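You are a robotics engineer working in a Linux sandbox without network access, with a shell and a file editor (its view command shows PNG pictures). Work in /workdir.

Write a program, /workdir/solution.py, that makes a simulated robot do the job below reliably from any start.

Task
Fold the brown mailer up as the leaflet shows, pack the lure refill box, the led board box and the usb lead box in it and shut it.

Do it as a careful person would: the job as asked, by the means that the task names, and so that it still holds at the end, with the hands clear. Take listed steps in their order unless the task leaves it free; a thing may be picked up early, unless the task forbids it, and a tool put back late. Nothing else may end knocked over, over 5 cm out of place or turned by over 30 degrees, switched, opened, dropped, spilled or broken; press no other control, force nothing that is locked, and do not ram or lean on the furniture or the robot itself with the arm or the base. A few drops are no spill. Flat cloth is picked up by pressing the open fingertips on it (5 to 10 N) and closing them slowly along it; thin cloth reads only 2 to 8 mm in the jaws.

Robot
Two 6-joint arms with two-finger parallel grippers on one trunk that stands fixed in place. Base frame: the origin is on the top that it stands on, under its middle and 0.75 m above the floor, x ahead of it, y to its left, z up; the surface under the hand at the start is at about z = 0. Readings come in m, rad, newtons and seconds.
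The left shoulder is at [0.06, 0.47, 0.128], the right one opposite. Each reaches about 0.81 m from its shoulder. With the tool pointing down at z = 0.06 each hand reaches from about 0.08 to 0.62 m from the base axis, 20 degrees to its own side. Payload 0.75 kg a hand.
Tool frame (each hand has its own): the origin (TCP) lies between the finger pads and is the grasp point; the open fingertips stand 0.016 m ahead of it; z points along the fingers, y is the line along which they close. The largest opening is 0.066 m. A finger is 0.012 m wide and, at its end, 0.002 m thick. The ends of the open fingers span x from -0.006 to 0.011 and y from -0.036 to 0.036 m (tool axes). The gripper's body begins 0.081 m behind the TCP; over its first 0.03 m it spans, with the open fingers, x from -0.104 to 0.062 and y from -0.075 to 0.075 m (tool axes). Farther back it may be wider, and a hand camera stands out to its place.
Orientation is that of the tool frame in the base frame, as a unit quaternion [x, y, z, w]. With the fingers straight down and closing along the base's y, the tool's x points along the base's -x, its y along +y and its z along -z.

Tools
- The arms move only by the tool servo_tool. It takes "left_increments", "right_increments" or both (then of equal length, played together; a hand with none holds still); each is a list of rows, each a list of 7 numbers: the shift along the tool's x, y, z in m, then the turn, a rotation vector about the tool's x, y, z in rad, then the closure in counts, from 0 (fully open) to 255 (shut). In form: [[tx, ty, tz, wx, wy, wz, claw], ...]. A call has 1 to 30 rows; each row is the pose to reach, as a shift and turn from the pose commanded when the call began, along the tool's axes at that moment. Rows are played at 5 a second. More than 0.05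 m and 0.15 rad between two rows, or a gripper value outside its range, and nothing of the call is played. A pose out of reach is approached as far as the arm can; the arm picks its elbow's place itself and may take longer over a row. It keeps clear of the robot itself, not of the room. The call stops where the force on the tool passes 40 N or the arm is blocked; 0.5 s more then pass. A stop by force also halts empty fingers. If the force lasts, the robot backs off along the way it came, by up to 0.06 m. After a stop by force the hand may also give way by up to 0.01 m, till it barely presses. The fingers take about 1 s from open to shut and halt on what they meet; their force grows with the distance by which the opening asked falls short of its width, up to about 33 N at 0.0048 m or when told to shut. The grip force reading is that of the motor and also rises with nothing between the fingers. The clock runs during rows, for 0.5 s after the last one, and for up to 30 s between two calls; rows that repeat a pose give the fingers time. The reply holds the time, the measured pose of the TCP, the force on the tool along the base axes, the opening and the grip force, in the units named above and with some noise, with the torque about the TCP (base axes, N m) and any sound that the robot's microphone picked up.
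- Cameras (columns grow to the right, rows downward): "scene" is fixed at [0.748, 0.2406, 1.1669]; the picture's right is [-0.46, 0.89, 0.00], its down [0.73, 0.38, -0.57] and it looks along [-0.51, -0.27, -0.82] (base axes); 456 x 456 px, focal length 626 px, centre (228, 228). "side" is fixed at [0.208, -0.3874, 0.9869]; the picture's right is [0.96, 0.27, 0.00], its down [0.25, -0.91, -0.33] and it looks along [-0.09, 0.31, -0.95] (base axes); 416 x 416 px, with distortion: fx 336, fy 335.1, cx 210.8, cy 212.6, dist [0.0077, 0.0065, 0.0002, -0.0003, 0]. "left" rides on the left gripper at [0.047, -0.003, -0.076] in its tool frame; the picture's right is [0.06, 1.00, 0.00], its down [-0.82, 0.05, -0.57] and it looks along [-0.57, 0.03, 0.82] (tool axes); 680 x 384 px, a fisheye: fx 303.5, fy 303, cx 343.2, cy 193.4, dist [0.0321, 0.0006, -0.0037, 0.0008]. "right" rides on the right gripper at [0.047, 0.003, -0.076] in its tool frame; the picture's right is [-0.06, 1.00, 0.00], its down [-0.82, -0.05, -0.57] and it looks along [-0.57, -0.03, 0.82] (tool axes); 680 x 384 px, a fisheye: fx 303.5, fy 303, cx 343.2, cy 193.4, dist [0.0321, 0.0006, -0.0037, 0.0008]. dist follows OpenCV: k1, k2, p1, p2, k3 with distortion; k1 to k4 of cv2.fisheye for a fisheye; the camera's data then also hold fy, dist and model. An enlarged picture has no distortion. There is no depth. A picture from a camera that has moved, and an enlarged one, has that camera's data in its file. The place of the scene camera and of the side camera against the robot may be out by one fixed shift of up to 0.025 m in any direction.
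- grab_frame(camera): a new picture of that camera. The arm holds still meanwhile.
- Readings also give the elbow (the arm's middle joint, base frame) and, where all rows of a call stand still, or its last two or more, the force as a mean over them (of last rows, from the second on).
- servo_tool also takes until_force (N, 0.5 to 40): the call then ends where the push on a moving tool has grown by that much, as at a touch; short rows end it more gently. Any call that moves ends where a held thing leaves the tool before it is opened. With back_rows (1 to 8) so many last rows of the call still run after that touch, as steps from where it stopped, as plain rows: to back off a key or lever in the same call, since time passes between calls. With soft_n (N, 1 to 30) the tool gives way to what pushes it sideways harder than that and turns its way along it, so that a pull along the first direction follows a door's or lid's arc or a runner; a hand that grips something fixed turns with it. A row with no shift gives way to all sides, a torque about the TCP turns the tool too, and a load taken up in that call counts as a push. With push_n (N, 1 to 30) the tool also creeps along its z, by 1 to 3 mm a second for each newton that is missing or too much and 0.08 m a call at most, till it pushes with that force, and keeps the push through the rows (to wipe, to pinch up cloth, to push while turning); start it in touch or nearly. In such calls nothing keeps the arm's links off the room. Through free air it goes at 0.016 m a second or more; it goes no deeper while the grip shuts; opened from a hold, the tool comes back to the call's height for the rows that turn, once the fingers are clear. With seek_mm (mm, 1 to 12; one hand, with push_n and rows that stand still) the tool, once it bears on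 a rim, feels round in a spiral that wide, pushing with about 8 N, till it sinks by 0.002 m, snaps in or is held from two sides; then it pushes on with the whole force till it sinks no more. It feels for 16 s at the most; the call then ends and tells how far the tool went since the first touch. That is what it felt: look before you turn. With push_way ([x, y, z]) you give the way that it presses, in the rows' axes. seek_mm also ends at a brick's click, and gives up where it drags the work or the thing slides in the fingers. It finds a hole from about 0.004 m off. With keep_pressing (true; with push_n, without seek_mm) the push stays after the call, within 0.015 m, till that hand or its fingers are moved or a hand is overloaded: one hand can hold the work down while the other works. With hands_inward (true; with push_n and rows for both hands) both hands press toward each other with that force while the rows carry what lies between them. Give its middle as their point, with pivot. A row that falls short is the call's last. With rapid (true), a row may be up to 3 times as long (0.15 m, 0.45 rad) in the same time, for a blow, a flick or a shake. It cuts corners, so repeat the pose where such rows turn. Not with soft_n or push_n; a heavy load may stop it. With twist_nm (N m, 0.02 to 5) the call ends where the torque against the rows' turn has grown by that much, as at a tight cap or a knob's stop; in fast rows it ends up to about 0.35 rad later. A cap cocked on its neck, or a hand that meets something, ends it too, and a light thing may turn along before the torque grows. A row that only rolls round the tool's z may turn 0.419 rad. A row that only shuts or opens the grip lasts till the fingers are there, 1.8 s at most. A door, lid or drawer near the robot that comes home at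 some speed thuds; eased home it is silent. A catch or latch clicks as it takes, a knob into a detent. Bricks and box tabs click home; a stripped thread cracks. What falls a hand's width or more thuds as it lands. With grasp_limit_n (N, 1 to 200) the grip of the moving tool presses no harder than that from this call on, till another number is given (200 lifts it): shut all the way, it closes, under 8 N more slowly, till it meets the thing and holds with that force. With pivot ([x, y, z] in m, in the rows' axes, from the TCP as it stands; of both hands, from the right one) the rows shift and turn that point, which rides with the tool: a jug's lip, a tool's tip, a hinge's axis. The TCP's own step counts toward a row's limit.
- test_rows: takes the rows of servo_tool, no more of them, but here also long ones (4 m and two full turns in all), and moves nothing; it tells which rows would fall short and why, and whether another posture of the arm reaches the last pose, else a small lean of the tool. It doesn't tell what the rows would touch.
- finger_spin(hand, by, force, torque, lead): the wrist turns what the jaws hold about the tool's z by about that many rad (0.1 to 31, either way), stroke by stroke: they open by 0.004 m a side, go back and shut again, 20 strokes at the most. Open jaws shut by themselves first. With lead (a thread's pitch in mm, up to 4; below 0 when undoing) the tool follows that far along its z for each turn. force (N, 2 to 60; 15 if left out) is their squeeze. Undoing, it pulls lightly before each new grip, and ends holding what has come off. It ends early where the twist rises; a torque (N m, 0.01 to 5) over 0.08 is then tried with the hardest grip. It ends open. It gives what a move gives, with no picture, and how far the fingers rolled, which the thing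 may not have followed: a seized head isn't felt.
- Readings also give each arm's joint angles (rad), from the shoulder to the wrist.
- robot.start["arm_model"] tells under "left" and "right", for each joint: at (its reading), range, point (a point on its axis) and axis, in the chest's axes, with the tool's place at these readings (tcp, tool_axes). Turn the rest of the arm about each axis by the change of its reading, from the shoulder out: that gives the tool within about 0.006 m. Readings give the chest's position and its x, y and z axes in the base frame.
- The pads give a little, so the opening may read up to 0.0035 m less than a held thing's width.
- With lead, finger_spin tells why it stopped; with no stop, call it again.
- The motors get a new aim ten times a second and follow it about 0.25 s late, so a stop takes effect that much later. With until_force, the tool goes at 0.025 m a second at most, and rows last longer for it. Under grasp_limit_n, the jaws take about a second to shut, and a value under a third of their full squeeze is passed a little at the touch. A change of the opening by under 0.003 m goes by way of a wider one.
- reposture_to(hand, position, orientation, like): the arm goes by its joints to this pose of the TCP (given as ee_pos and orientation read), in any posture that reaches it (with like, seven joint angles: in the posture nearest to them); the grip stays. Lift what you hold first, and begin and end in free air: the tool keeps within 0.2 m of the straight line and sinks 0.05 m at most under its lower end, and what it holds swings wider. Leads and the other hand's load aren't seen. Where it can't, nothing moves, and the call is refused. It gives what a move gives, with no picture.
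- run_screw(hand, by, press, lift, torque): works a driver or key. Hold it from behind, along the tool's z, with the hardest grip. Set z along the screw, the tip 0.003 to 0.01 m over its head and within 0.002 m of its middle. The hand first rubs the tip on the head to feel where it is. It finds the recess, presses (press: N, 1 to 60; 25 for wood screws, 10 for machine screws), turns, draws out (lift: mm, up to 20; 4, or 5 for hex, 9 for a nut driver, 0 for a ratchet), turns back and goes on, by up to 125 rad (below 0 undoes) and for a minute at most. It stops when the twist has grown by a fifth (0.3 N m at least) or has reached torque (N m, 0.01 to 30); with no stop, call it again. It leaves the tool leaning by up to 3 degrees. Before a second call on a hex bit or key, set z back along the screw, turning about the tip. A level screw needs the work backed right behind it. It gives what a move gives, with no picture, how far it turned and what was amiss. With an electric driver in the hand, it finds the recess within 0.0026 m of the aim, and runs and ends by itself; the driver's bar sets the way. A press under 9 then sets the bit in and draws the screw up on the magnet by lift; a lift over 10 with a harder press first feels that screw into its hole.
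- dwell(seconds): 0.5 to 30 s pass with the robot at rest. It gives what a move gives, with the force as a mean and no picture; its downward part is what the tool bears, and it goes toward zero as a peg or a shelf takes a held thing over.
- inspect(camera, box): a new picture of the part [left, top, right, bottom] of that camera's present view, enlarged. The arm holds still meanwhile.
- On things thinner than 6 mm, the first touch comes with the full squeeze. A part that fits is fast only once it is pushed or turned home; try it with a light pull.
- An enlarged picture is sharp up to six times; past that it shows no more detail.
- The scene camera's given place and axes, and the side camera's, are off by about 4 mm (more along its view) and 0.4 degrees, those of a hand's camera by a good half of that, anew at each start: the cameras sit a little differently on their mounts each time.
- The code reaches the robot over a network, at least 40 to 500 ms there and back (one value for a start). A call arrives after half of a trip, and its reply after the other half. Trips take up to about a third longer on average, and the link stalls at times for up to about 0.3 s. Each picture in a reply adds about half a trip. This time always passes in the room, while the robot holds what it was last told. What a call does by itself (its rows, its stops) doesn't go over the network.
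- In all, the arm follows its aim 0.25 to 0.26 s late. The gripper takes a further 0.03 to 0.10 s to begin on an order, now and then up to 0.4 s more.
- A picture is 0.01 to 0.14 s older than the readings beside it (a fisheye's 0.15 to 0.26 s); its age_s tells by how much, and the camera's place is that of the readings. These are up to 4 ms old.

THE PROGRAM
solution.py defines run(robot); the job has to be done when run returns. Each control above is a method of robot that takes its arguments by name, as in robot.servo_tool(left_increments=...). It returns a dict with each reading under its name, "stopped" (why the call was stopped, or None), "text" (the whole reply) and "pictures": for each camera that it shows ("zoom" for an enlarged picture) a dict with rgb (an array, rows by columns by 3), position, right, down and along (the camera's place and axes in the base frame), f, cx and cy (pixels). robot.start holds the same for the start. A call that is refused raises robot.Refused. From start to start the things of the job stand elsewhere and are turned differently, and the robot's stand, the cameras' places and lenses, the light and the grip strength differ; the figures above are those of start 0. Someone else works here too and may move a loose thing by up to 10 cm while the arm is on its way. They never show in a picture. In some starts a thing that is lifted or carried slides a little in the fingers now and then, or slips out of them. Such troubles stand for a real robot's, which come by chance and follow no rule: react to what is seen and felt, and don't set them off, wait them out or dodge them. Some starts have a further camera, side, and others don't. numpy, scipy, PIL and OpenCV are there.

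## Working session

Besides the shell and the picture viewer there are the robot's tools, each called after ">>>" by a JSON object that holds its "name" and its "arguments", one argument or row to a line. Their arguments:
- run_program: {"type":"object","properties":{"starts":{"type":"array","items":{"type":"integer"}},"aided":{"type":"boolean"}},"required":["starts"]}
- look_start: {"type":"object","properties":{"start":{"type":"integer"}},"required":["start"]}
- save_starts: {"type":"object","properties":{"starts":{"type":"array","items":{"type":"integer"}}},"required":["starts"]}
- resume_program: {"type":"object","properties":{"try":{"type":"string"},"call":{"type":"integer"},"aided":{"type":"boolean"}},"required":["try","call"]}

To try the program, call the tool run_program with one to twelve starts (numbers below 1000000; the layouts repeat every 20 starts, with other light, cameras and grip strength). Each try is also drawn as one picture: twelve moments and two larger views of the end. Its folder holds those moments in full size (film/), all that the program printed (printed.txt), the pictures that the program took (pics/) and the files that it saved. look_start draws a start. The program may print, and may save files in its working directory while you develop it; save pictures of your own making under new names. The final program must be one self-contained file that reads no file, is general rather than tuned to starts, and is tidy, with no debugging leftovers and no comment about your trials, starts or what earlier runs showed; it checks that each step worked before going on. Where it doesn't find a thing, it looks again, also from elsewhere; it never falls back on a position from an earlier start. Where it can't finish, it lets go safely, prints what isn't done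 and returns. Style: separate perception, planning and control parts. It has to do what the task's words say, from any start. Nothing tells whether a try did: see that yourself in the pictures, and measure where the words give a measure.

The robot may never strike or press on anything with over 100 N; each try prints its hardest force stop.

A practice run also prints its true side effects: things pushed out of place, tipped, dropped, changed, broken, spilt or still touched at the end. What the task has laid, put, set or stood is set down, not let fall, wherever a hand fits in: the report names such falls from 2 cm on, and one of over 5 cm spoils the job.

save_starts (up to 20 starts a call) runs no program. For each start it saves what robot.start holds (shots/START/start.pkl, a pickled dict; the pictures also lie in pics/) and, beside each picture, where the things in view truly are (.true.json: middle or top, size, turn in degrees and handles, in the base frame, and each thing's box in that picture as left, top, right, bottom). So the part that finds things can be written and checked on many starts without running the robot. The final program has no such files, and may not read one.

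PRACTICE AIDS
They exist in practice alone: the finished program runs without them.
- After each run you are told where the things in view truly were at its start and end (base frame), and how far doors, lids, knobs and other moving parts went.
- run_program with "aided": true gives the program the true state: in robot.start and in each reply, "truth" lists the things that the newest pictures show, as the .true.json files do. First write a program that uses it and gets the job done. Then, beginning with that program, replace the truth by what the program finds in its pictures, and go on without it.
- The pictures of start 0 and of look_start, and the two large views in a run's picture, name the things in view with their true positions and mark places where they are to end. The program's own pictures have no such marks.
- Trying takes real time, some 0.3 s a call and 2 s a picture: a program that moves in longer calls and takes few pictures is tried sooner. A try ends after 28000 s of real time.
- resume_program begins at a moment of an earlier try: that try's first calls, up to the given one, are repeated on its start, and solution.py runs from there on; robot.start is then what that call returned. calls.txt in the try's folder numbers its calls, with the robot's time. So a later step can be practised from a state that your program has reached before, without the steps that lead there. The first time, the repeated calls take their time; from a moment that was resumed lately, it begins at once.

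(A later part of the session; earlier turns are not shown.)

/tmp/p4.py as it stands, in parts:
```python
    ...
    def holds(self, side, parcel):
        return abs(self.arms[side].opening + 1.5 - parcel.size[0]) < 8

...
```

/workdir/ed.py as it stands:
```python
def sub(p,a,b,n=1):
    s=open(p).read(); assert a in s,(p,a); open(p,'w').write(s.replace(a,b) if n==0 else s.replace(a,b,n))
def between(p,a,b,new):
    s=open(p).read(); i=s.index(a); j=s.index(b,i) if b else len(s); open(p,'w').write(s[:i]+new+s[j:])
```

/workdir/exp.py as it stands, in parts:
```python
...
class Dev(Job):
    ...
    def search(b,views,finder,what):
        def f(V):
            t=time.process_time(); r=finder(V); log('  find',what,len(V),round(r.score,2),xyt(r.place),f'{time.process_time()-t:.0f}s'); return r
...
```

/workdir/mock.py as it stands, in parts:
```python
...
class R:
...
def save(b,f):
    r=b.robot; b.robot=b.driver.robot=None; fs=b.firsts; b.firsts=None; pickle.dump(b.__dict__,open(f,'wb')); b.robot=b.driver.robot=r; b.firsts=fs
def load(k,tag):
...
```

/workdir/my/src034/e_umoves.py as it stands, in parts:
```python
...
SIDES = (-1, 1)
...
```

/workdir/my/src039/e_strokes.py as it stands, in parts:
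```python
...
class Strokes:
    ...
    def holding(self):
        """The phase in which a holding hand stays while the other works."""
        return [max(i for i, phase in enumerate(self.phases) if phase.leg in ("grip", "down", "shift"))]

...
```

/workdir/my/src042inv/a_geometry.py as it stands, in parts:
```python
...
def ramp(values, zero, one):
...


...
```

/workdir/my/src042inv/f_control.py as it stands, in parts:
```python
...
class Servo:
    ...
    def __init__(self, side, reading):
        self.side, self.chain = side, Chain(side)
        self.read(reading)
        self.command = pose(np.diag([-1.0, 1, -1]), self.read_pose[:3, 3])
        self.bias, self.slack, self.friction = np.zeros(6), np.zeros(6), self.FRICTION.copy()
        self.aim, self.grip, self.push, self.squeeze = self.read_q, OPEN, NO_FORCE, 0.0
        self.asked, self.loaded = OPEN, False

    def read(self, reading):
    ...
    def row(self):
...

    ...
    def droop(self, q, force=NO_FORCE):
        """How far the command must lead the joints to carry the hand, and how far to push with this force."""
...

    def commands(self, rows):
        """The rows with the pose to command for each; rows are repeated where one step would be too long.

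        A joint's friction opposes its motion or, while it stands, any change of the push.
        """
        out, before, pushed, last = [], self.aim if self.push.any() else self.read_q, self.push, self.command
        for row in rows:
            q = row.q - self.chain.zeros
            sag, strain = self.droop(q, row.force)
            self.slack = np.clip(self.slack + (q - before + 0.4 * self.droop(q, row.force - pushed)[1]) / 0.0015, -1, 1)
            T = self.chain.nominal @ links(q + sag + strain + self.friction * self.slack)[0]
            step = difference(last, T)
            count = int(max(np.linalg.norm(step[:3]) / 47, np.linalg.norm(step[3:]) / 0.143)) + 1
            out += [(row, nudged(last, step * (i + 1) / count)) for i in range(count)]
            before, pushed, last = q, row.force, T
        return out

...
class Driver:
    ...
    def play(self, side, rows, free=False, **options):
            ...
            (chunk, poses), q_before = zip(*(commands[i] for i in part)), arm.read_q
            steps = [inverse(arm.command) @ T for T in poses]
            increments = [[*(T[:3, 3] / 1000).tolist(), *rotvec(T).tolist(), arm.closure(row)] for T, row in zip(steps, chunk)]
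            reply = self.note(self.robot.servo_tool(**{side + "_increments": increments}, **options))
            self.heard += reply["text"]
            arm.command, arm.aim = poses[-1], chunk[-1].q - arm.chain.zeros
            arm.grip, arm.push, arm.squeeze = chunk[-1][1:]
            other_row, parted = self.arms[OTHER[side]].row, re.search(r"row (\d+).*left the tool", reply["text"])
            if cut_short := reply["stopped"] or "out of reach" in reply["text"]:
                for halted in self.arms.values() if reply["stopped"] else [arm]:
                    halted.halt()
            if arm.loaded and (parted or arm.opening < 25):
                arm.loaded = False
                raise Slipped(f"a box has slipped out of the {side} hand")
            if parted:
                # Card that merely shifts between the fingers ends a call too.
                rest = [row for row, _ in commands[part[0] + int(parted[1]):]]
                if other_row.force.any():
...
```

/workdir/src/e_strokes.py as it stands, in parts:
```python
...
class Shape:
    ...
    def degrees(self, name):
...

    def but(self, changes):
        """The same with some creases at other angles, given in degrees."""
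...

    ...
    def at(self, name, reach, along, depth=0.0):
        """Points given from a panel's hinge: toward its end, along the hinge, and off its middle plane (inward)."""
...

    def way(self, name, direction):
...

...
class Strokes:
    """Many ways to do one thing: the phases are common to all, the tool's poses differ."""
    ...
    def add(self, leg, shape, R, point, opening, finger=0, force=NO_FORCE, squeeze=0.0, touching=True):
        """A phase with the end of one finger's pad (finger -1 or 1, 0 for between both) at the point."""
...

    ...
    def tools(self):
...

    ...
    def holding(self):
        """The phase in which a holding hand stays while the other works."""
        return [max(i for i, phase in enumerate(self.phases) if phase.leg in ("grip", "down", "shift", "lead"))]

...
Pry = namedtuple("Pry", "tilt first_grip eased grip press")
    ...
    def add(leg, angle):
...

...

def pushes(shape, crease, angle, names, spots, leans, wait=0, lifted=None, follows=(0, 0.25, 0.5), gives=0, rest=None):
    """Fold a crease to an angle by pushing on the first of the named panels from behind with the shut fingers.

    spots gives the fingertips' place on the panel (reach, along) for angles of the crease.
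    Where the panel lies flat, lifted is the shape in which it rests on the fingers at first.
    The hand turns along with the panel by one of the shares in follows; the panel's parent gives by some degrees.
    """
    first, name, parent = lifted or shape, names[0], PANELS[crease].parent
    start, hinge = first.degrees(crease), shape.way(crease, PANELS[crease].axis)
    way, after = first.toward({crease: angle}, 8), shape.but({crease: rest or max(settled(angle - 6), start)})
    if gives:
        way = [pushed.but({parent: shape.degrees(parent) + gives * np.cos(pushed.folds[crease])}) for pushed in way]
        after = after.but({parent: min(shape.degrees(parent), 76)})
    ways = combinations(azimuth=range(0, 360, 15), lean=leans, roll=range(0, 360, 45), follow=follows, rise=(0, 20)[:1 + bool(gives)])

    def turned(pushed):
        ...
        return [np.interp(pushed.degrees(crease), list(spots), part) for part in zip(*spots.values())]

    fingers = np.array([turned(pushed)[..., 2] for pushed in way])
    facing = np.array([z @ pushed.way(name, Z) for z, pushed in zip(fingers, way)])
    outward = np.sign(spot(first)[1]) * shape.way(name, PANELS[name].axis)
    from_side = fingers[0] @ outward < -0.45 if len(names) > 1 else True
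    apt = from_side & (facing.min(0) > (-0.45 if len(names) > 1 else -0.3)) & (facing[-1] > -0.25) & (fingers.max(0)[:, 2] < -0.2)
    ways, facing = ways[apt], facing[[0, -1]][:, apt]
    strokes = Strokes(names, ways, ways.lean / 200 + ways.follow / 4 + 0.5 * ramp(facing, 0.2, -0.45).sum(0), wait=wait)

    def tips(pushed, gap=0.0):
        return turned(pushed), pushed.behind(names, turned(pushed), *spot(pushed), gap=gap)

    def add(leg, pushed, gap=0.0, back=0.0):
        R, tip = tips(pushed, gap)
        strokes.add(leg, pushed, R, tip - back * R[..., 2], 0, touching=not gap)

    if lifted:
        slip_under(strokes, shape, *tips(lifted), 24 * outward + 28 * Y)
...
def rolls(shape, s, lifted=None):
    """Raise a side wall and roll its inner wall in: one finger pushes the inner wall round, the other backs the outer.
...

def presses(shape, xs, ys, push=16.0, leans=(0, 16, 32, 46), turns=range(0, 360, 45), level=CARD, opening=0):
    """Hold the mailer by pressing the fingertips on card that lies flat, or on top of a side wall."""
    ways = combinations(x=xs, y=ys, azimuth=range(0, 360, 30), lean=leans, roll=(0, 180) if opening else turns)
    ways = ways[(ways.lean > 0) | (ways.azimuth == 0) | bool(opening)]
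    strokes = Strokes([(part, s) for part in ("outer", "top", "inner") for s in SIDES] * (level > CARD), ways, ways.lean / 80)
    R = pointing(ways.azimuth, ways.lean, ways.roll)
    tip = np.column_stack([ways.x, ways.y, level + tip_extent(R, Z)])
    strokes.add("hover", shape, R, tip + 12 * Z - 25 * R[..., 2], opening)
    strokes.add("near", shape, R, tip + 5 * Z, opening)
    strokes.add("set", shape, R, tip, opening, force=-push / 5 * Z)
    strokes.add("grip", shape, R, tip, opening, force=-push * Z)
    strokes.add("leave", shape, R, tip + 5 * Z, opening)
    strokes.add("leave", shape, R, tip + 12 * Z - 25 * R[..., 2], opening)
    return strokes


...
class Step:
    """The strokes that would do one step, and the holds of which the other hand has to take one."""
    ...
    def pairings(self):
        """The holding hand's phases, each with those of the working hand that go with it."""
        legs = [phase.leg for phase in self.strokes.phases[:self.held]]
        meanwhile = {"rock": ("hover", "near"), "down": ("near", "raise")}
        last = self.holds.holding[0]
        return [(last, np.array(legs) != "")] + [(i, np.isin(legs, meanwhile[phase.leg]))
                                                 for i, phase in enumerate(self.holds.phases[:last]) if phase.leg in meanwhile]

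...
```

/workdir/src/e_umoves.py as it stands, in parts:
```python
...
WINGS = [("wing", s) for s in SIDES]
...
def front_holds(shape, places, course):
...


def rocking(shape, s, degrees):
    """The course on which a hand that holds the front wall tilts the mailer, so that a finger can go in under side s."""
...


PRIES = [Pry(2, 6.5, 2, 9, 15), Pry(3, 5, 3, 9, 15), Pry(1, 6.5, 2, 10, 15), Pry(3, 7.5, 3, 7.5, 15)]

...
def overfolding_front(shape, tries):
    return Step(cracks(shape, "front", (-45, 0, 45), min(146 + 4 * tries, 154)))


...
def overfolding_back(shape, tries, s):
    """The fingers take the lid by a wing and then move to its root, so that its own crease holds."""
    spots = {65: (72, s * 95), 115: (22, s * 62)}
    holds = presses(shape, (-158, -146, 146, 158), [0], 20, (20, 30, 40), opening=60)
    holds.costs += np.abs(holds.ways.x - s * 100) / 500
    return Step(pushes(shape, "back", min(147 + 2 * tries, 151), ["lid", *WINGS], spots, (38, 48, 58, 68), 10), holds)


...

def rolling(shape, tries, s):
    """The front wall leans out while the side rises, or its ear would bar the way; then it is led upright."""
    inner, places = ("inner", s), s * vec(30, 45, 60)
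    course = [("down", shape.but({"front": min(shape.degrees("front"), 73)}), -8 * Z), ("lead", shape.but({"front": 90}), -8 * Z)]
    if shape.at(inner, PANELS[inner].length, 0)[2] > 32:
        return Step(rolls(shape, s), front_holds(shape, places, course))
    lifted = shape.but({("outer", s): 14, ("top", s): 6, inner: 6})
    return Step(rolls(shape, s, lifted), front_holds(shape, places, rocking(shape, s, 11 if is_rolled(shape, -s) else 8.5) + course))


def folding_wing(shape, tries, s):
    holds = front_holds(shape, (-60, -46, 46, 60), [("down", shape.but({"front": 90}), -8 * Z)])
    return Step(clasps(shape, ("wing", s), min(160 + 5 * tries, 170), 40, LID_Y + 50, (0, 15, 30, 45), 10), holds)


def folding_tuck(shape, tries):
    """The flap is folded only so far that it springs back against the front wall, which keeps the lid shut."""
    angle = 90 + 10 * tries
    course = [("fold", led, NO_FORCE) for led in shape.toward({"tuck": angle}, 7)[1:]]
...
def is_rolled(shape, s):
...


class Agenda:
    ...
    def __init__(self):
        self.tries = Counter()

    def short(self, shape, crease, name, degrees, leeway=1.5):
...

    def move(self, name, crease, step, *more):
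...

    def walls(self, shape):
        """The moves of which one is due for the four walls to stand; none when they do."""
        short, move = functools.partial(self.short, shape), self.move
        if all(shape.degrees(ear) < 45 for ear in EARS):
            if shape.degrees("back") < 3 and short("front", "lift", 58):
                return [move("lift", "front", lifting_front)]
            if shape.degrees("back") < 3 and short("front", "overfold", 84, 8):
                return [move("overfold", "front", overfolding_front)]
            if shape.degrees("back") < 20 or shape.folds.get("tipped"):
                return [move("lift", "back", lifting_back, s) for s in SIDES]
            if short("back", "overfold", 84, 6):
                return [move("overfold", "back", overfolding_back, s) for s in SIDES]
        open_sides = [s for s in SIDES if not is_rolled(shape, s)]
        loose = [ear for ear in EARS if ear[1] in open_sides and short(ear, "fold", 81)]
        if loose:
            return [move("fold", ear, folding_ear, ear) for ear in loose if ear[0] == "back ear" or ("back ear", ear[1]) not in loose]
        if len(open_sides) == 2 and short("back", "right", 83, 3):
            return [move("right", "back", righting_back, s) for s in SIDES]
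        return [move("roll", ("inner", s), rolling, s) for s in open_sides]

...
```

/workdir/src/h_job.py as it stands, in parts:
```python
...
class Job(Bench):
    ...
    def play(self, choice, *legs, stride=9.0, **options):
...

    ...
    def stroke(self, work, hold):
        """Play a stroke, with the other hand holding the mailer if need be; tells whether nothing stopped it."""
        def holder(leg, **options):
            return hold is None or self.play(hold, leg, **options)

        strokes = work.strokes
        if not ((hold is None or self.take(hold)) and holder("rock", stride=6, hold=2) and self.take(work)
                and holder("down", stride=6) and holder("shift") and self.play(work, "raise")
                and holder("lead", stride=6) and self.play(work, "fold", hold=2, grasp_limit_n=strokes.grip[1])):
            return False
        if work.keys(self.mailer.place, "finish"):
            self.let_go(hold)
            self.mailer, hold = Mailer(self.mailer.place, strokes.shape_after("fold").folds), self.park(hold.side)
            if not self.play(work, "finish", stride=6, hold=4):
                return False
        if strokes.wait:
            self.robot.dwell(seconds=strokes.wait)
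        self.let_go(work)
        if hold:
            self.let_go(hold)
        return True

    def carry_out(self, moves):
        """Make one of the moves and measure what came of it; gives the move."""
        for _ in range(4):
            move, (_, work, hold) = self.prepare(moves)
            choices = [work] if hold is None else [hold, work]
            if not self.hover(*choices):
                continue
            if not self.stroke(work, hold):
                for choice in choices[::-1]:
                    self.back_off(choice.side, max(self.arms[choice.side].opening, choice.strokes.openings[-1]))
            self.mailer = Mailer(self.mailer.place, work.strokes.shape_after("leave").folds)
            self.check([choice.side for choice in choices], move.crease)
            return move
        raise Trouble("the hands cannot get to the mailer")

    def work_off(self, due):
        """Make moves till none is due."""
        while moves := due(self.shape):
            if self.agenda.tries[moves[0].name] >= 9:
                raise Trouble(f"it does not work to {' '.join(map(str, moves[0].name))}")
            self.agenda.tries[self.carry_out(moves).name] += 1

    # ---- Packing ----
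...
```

View /workdir/my/g.png

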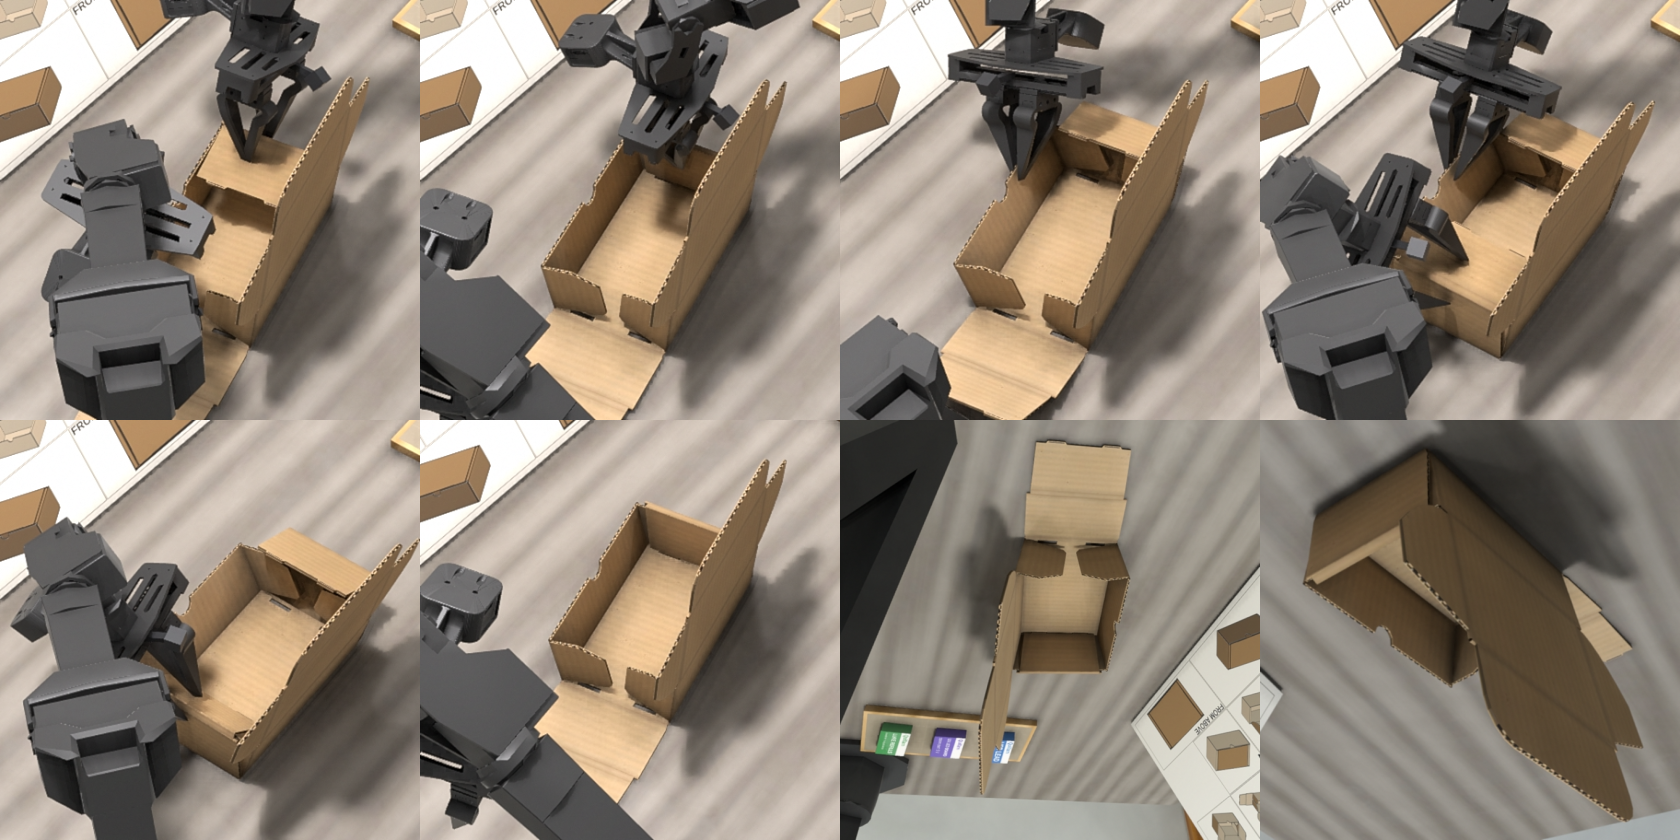

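```bash
cd /workdir; cat > t6.py <<'E'
from ed import *
S='src/e_strokes.py'; M='src/e_umoves.py'; J='src/h_job.py'; C='src/f_control.py'
sub(M,'PRIES = [Pry(2, 6.5, 2, 9, 15), Pry(3, 5, 3, 9, 15), Pry(1, 6.5, 2, 10, 15), Pry(3, 7.5, 3, 7.5, 15)]','PRIES = [Pry(3, 7.5, 3, 7.5, 15), Pry(3, 5, 3, 9, 15), Pry(4, 6.5, 3, 6.5, 15), Pry(2, 6.5, 2, 9, 15)]')
sub(M,'min(146 + 4 * tries, 154)','min(158 + 4 * tries, 164)')
sub(M,'short("front", "overfold", 84, 8)','short("front", "overfold", 90, 4)')
sub(M,'short("back", "overfold", 84, 6)','short("back", "overfold", 90, 4)')
sub(M,'spots = {65: (72, s * 95), 115: (22, s * 62)}','spots = {65: (72, s * 95), 110: (22, s * 62), 138: (-9, s * 55)}')
sub(M,'[0], 20, (20, 30, 40), opening=60)','[0], 14, (20, 30, 40), opening=60)')
sub(M,'return Step(pushes(shape, "back", min(147 + 2 * tries, 151), ["lid", *WINGS], spots, (38, 48, 58, 68), 10), holds)',
 'return Step(pushes(shape, "back", min(154 + 3 * tries, 160), ["lid", *WINGS], spots, (38, 48, 58, 68), 10, push=12), holds)')
sub(M,'''    """The fingers take the lid by a wing and then move to its root, so that its own crease holds."""''','''    """The fingers take the lid by a wing and then move onto the back wall, so that the lid's own crease holds."""''')
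sub(S,'follows=(0, 0.25, 0.5), gives=0, rest=None):','follows=(0, 0.25, 0.5), gives=0, rest=None, push=0):')
sub(S,'''the panel's parent gives by some degrees.
''','''the panel's parent gives by some degrees.
    Over the last stretch the arm adds a push of so many newtons.
''')
sub(S,'''        strokes.add(leg, pushed, R, tip - back * R[..., 2], 0, touching=not gap)

    if lifted:''','''        force = push * ramp(pushed.degrees(crease), angle - 30, angle) * pushed.way(name, Z)
        strokes.add(leg, pushed, R, tip - back * R[..., 2], 0, force=force, touching=not gap)

    if lifted:''')
sub(S,'Strokes(names, ways, ways.lean / 200','Strokes([*names, crease], ways, ways.lean / 200')
between(M,'def rolling','def folding_wing','''def rolling(shape, tries, s):
    """The front wall is held upright meanwhile, or its ear would prop up the top strip."""
    inner, places = ("inner", s), s * vec(30, 45, 60)
    shape, course = shape, [("down", shape.but({"front": 90}), -8 * Z)]
    if shape.at(inner, PANELS[inner].length, 0)[2] > 32:
        return Step(rolls(shape, s), front_holds(shape, places, course))
    lifted = shape.but({("outer", s): 14, ("top", s): 6, inner: 6})
    return Step(rolls(shape, s, lifted), front_holds(shape, places, rocking(shape, s, 11 if is_rolled(shape, -s) else 8.5) + course))


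def seating(shape, tries, s):
    """Press the rolled wall's tabs into their slots, with the fingertips across its top."""
    strokes = presses(shape, [s * 88], [-8], 18 + 3 * tries, (0, 12), level=WALL + CARD, opening=44, leg="fold")
    strokes.costs += np.where(np.abs(strokes.tools[:, 0, 1, 1]) > 0.99, 0, np.inf)
    return Step(strokes)


''')
sub(M,'    shape, course = shape, [','    course = [')
sub(S,'level=CARD, opening=0):','level=CARD, opening=0, leg="grip"):')
sub(S,'strokes.add("grip", shape, R, tip, opening, force=-push * Z)','strokes.add(leg, shape, R, tip, opening, force=-push * Z)')
sub(S,'("grip", "down", "shift", "lead")','("grip", "down", "shift")')
sub(S,'''meanwhile = {"rock": ("hover", "near"), "down": ("near", "raise")}''','''meanwhile = {"rock": ("hover", "near"), "down": ("near",)}''')
sub(J,'''
                and holder("lead", stride=6) and self.play(work, "fold",''','''
                and self.play(work, "fold",''')
sub(M,'''        open_sides = [s for s in SIDES if not is_rolled(shape, s)]
''','''        open_sides = [s for s in SIDES if not is_rolled(shape, s)]
        for s in set(SIDES) - set(open_sides) - self.clicked:
            if self.tries["seat", ("top", s)] < 2:
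                return [move("seat", ("top", s), seating, s)]
''')
sub(M,'''        self.tries = Counter()
''','''        self.tries, self.clicked = Counter(), set()

    def note(self, move, sounds):
        """Take note of a move that has been made, and of what was heard meanwhile."""
        self.tries[move.name] += 1
        if move.name[0] == "roll":
            self.tries["seat", ("top", move.crease[1])] = 0
        if move.name[0] in ("roll", "seat") and "click" in sounds:
            self.clicked.add(move.crease[1])
''')
sub(J,'''            self.agenda.tries[self.carry_out(moves).name] += 1
''','''            self.driver.heard = ""
            self.agenda.note(self.carry_out(moves), self.driver.heard)
''')
# caution
sub(C,'''        self.asked, self.loaded = OPEN, False
''','''        self.asked, self.loaded, self.boldness = OPEN, False, 1.0
''')
sub(C,'''            sag, strain = self.droop(q, row.force)
''','''            sag, strain = self.droop(q, self.boldness * row.force)
''')
sub(C,'''            if cut_short := reply["stopped"] or "out of reach" in reply["text"]:
''','''            for pressing in self.arms.values():
                if re.search(pressing.side + " hand.*passed its limit", reply["text"]):
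                    pressing.boldness = max(0.7 * pressing.boldness, 0.4)
            if cut_short := reply["stopped"] or "out of reach" in reply["text"]:
''')
sub(J,'''            if not self.stroke(work, hold):
                for choice''','''            if self.stroke(work, hold):
                for arm in self.arms.values():
                    arm.boldness = 1.0
            else:
                for choice''')
sub('exp.py',"    b.robot=b.driver.robot=None","x") if 0 else None
E
python3 t6.py; grep -n "def note" -B2 -A5 src/f_control.py; (V=1 timeout 500 python3 mock.py 8  > my/a.txt &  V=1 timeout 500 python3 mock.py 4  > my/b.txt; wait); cat my/a.txt my/b.txt | cut -c1-170
```

```text
114-        self.heard = ""
115-
116:    def note(self, reply):
117-        for arm in self.arms.values():
118-            arm.read(reply)
119-        return reply
120-
121-    def play(self, side, rows, free=False, **options):
 plan ('lift', 'front') 0.19 R:alo=62,asi=0,fli=1 1s t=6
 plan ('lift', 'front') 0.26 R:alo=62,asi=0,fli=1 0s t=25
 plan ('lift', 'front') 0.62 L:alo=30,asi=16,fli=1 0s t=41
 plan ('overfold', 'front') 0.0 R:alo=0,asi=0,fli=1 0s t=68
 plan ('lift', 'back') 0.72 R:azi=45,lea=52,rol=90,fol=0,ris=0 L:alo=-60,asi=0,fli=-1 0s t=93
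 plan ('overfold', 'back') 1.6 R:azi=60,lea=68,rol=90,fol=0.25,ris=0 L:x=-158,y=0,azi=180,lea=40,rol=180 1s t=134
 plan ('overfold', 'back') 1.48 R:azi=45,lea=48,rol=135,fol=0,ris=0 L:x=-158,y=0,azi=180,lea=40,rol=180 1s t=162
 slide R:alo=40,asi=0,fli=1 [ 206.  -16. -109.] -> [326. -36. 121.] 14
 plan ('fold', ('back ear', -1)) 1.16 R:azi=180,lea=51,rol=90,fol=0.3,ris=20 L:x=120,y=25,azi=300,lea=32,rol=315 5s t=209
 plan ('fold', ('front ear', -1)) 0.6 R:asi=90,swi=0,fli=1 L:x=120,y=-25,azi=60,lea=16,rol=0 1s t=240
  no travel ['left', 'right'] ((25,),) 3
 slide R:alo=40,asi=0,fli=-1 [326. -36. 121.] -> [306.   4.  51.] 8
 plan ('fold', ('back ear', 1)) 0.63 L:azi=15,lea=44,rol=180,fol=0.3,ris=0 R:x=-120,y=-25,azi=0,lea=0,rol=270 5s t=300
 plan ('fold', ('front ear', 1)) 0.61 L:asi=90,swi=0,fli=-1 R:x=-120,y=-25,azi=0,lea=0,rol=270 0s t=328
 plan ('right', 'back') 0.48 R:azi=150,lea=38,rol=270,fol=0,ris=0 L:x=120,y=-20,azi=330,lea=16,rol=0 0s t=355
 plan ('roll', ('inner', 1)) 1.77 L:alo=24,asi=-10,fli=1 R:alo=45,asi=24,fli=-1 0s t=380
 plan ('lift', 'front') 0.32 R:alo=-62,asi=0,fli=-1 1s t=6
 plan ('lift', 'front') 0.4 R:alo=-62,asi=0,fli=-1 0s t=25
 plan ('lift', 'front') 0.4 R:alo=-30,asi=-16,fli=-1 0s t=42
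 plan ('overfold', 'front') 0.4 R:alo=-45,asi=-16,fli=-1 0s t=62
 slide R:alo=40,asi=0,fli=1 [ 269. -150.  112.] -> [269.  10. 162.] 9
 plan ('lift', 'back') 0.67 R:azi=135,lea=52,rol=315,fol=0,ris=0 L:alo=60,asi=0,fli=1 4s t=100
 slide R:alo=40,asi=0,fli=1 [269.  10. 162.] -> [ 309. -150.  -58.] 15
 plan ('overfold', 'back') 1.53 L:azi=120,lea=68,rol=270,fol=0.25,ris=0 R:x=158,y=0,azi=0,lea=40,rol=180 4s t=166
 plan ('overfold', 'back') 1.42 L:azi=120,lea=68,rol=180,fol=0.25,ris=0 R:x=158,y=0,azi=0,lea=40,rol=180 1s t=196
 slide R:alo=40,asi=0,fli=-1 [ 309. -150.  -58.] -> [ 349. -130.  112.] 18
 plan ('fold', ('back ear', -1)) 1.12 R:azi=180,lea=51,rol=90,fol=0.3,ris=20 L:x=120,y=25,azi=300,lea=32,rol=315 5s t=250
 plan ('fold', ('front ear', -1)) 0.59 R:asi=90,swi=0,fli=-1 L:x=120,y=-25,azi=60,lea=16,rol=0 1s t=279
 slide R:alo=40,asi=0,fli=-1 [ 349. -130.  112.] -> [189. -90.  42.] 9
 plan ('fold', ('back ear', 1)) 1.03 L:azi=15,lea=44,rol=180,fol=0.3,ris=0 R:x=-120,y=-25,azi=0,lea=0,rol=270 5s t=329
 slide R:alo=40,asi=0,fli=-1 [189. -90.  42.] -> [169. -50.  72.] 4
 plan ('fold', ('front ear', 1)) 0.4 L:asi=75,swi=0,fli=-1 R:x=-120,y=-25,azi=0,lea=0,rol=270 4s t=376
 plan ('right', 'back') 1.57 R:azi=150,lea=38,rol=180,fol=0,ris=0 L:x=120,y=-20,azi=300,lea=16,rol=315 0s t=404
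 slide R:alo=40,asi=0,fli=-1 [169. -50.  72.] -> [229. -90. 112.] 5
 plan ('roll', ('inner', -1)) 1.21 R:alo=-12,asi=0,fli=-1 L:alo=-45,asi=-24,fli=1 3s t=448Traceback (most recent call last):
  File "/workdir/mock.py", line 52, in <module>
    b.work_off(b.agenda.walls); save(b,f'my/m{k}w.pkl'); b.costs.append(f'|{b.slid}|')
    ~~~~~~~~~~^^^^^^^^^^^^^^^^
  File "/workdir/src/h_job.py", line 135, in work_off
    self.agenda.note(self.carry_out(moves), self.driver.heard)
                     ~~~~~~~~~~~~~~^^^^^^^
  File "/workdir/src/h_job.py", line 114, in carry_out
    move, (_, work, hold) = self.prepare(moves)
                            ~~~~~~~~~~~~^^^^^^^
  File "/workdir/mock.py", line 29, in prepare
    t=time.process_time(); mv,p=Job.prepare(b,moves); b.costs.append(round(p.cost,1))
                                ~~~~~~~~~~~^^^^^^^^^
  File "/workdir/src/h_job.py", line 23, in prepare
    plan = steps[-1].choose(self.chains, self.room, self.mailer.place)
  File "/workdir/src/e_strokes.py", line 588, in choose
    if self.room_left(room, place[None])[0] < -3:
       ~~~~~~~~~~~~~~^^^^^^^^^^^^^^^^^^^
  File "/workdir/src/e_strokes.py", line 581, in room_left
    return np.minimum(room.card_gap(places, self.moving), room.support(places, spots) + 20)
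                      ~~~~~~~~~~~~~^^^^^^^^^^^^^^^^^^^^^
  File "/workdir/src/e_planning.py", line 126, in card_gap
    return np.concatenate([self.coarse_gap(points @ np.swapaxes(part[:, :3, :3], 1, 2) + part[:, None, :3, 3], "card").min(1)
                           ~~~~~~~~~~~~~~~~~~~~~~~~~~~~~~~~~~~~~~~~~~~~~~~~~~~~~~~~~~~~~~~~~~~~~~~~~~~~~~~~~~~~~~~~~~~~~~~^^^
    return umr_minimum(a, axis, None, out, keepdims, initial, where)
ValueError: zero-size array to reduction operation minimum which has no identity
Traceback (most recent call last):
  File "/workdir/mock.py", line 52, in <module>
    b.work_off(b.agenda.walls); save(b,f'my/m{k}w.pkl'); b.costs.append(f'|{b.slid}|')
    ~~~~~~~~~~^^^^^^^^^^^^^^^^
  File "/workdir/src/h_job.py", line 135, in work_off
    self.agenda.note(self.carry_out(moves), self.driver.heard)
                     ~~~~~~~~~~~~~~^^^^^^^
  File "/workdir/src/h_job.py", line 114, in carry_out
    move, (_, work, hold) = self.prepare(moves)
                            ~~~~~~~~~~~~^^^^^^^
  File "/workdir/mock.py", line 29, in prepare
    t=time.process_time(); mv,p=Job.prepare(b,moves); b.costs.append(round(p.cost,1))
                                ~~~~~~~~~~~^^^^^^^^^
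  File "/workdir/src/h_job.py", line 23, in prepare
    plan = steps[-1].choose(self.chains, self.room, self.mailer.place)
  File "/workdir/src/e_strokes.py", line 588, in choose
    if self.room_left(room, place[None])[0] < -3:
       ~~~~~~~~~~~~~~^^^^^^^^^^^^^^^^^^^
  File "/workdir/src/e_strokes.py", line 581, in room_left
    return np.minimum(room.card_gap(places, self.moving), room.support(places, spots) + 20)
                      ~~~~~~~~~~~~~^^^^^^^^^^^^^^^^^^^^^
  File "/workdir/src/e_planning.py", line 126, in card_gap
    return np.concatenate([self.coarse_gap(points @ np.swapaxes(part[:, :3, :3], 1, 2) + part[:, None, :3, 3], "card").min(1)
                           ~~~~~~~~~~~~~~~~~~~~~~~~~~~~~~~~~~~~~~~~~~~~~~~~~~~~~~~~~~~~~~~~~~~~~~~~~~~~~~~~~~~~~~~~~~~~~~~^^^
ValueError: zero-size array to reduction operation minimum which has no identity
```

```bash
cd /workdir && wc -l src/*.py
```

```text
   122 src/a_geometry.py
    93 src/b_mailer.py
   173 src/c_robot.py
   517 src/d_vision.py
   199 src/e_planning.py
   637 src/e_strokes.py
    84 src/e_tslides.py
   179 src/e_umoves.py
   167 src/f_control.py
   272 src/g_bench.py
   197 src/h_job.py
  2640 total
```

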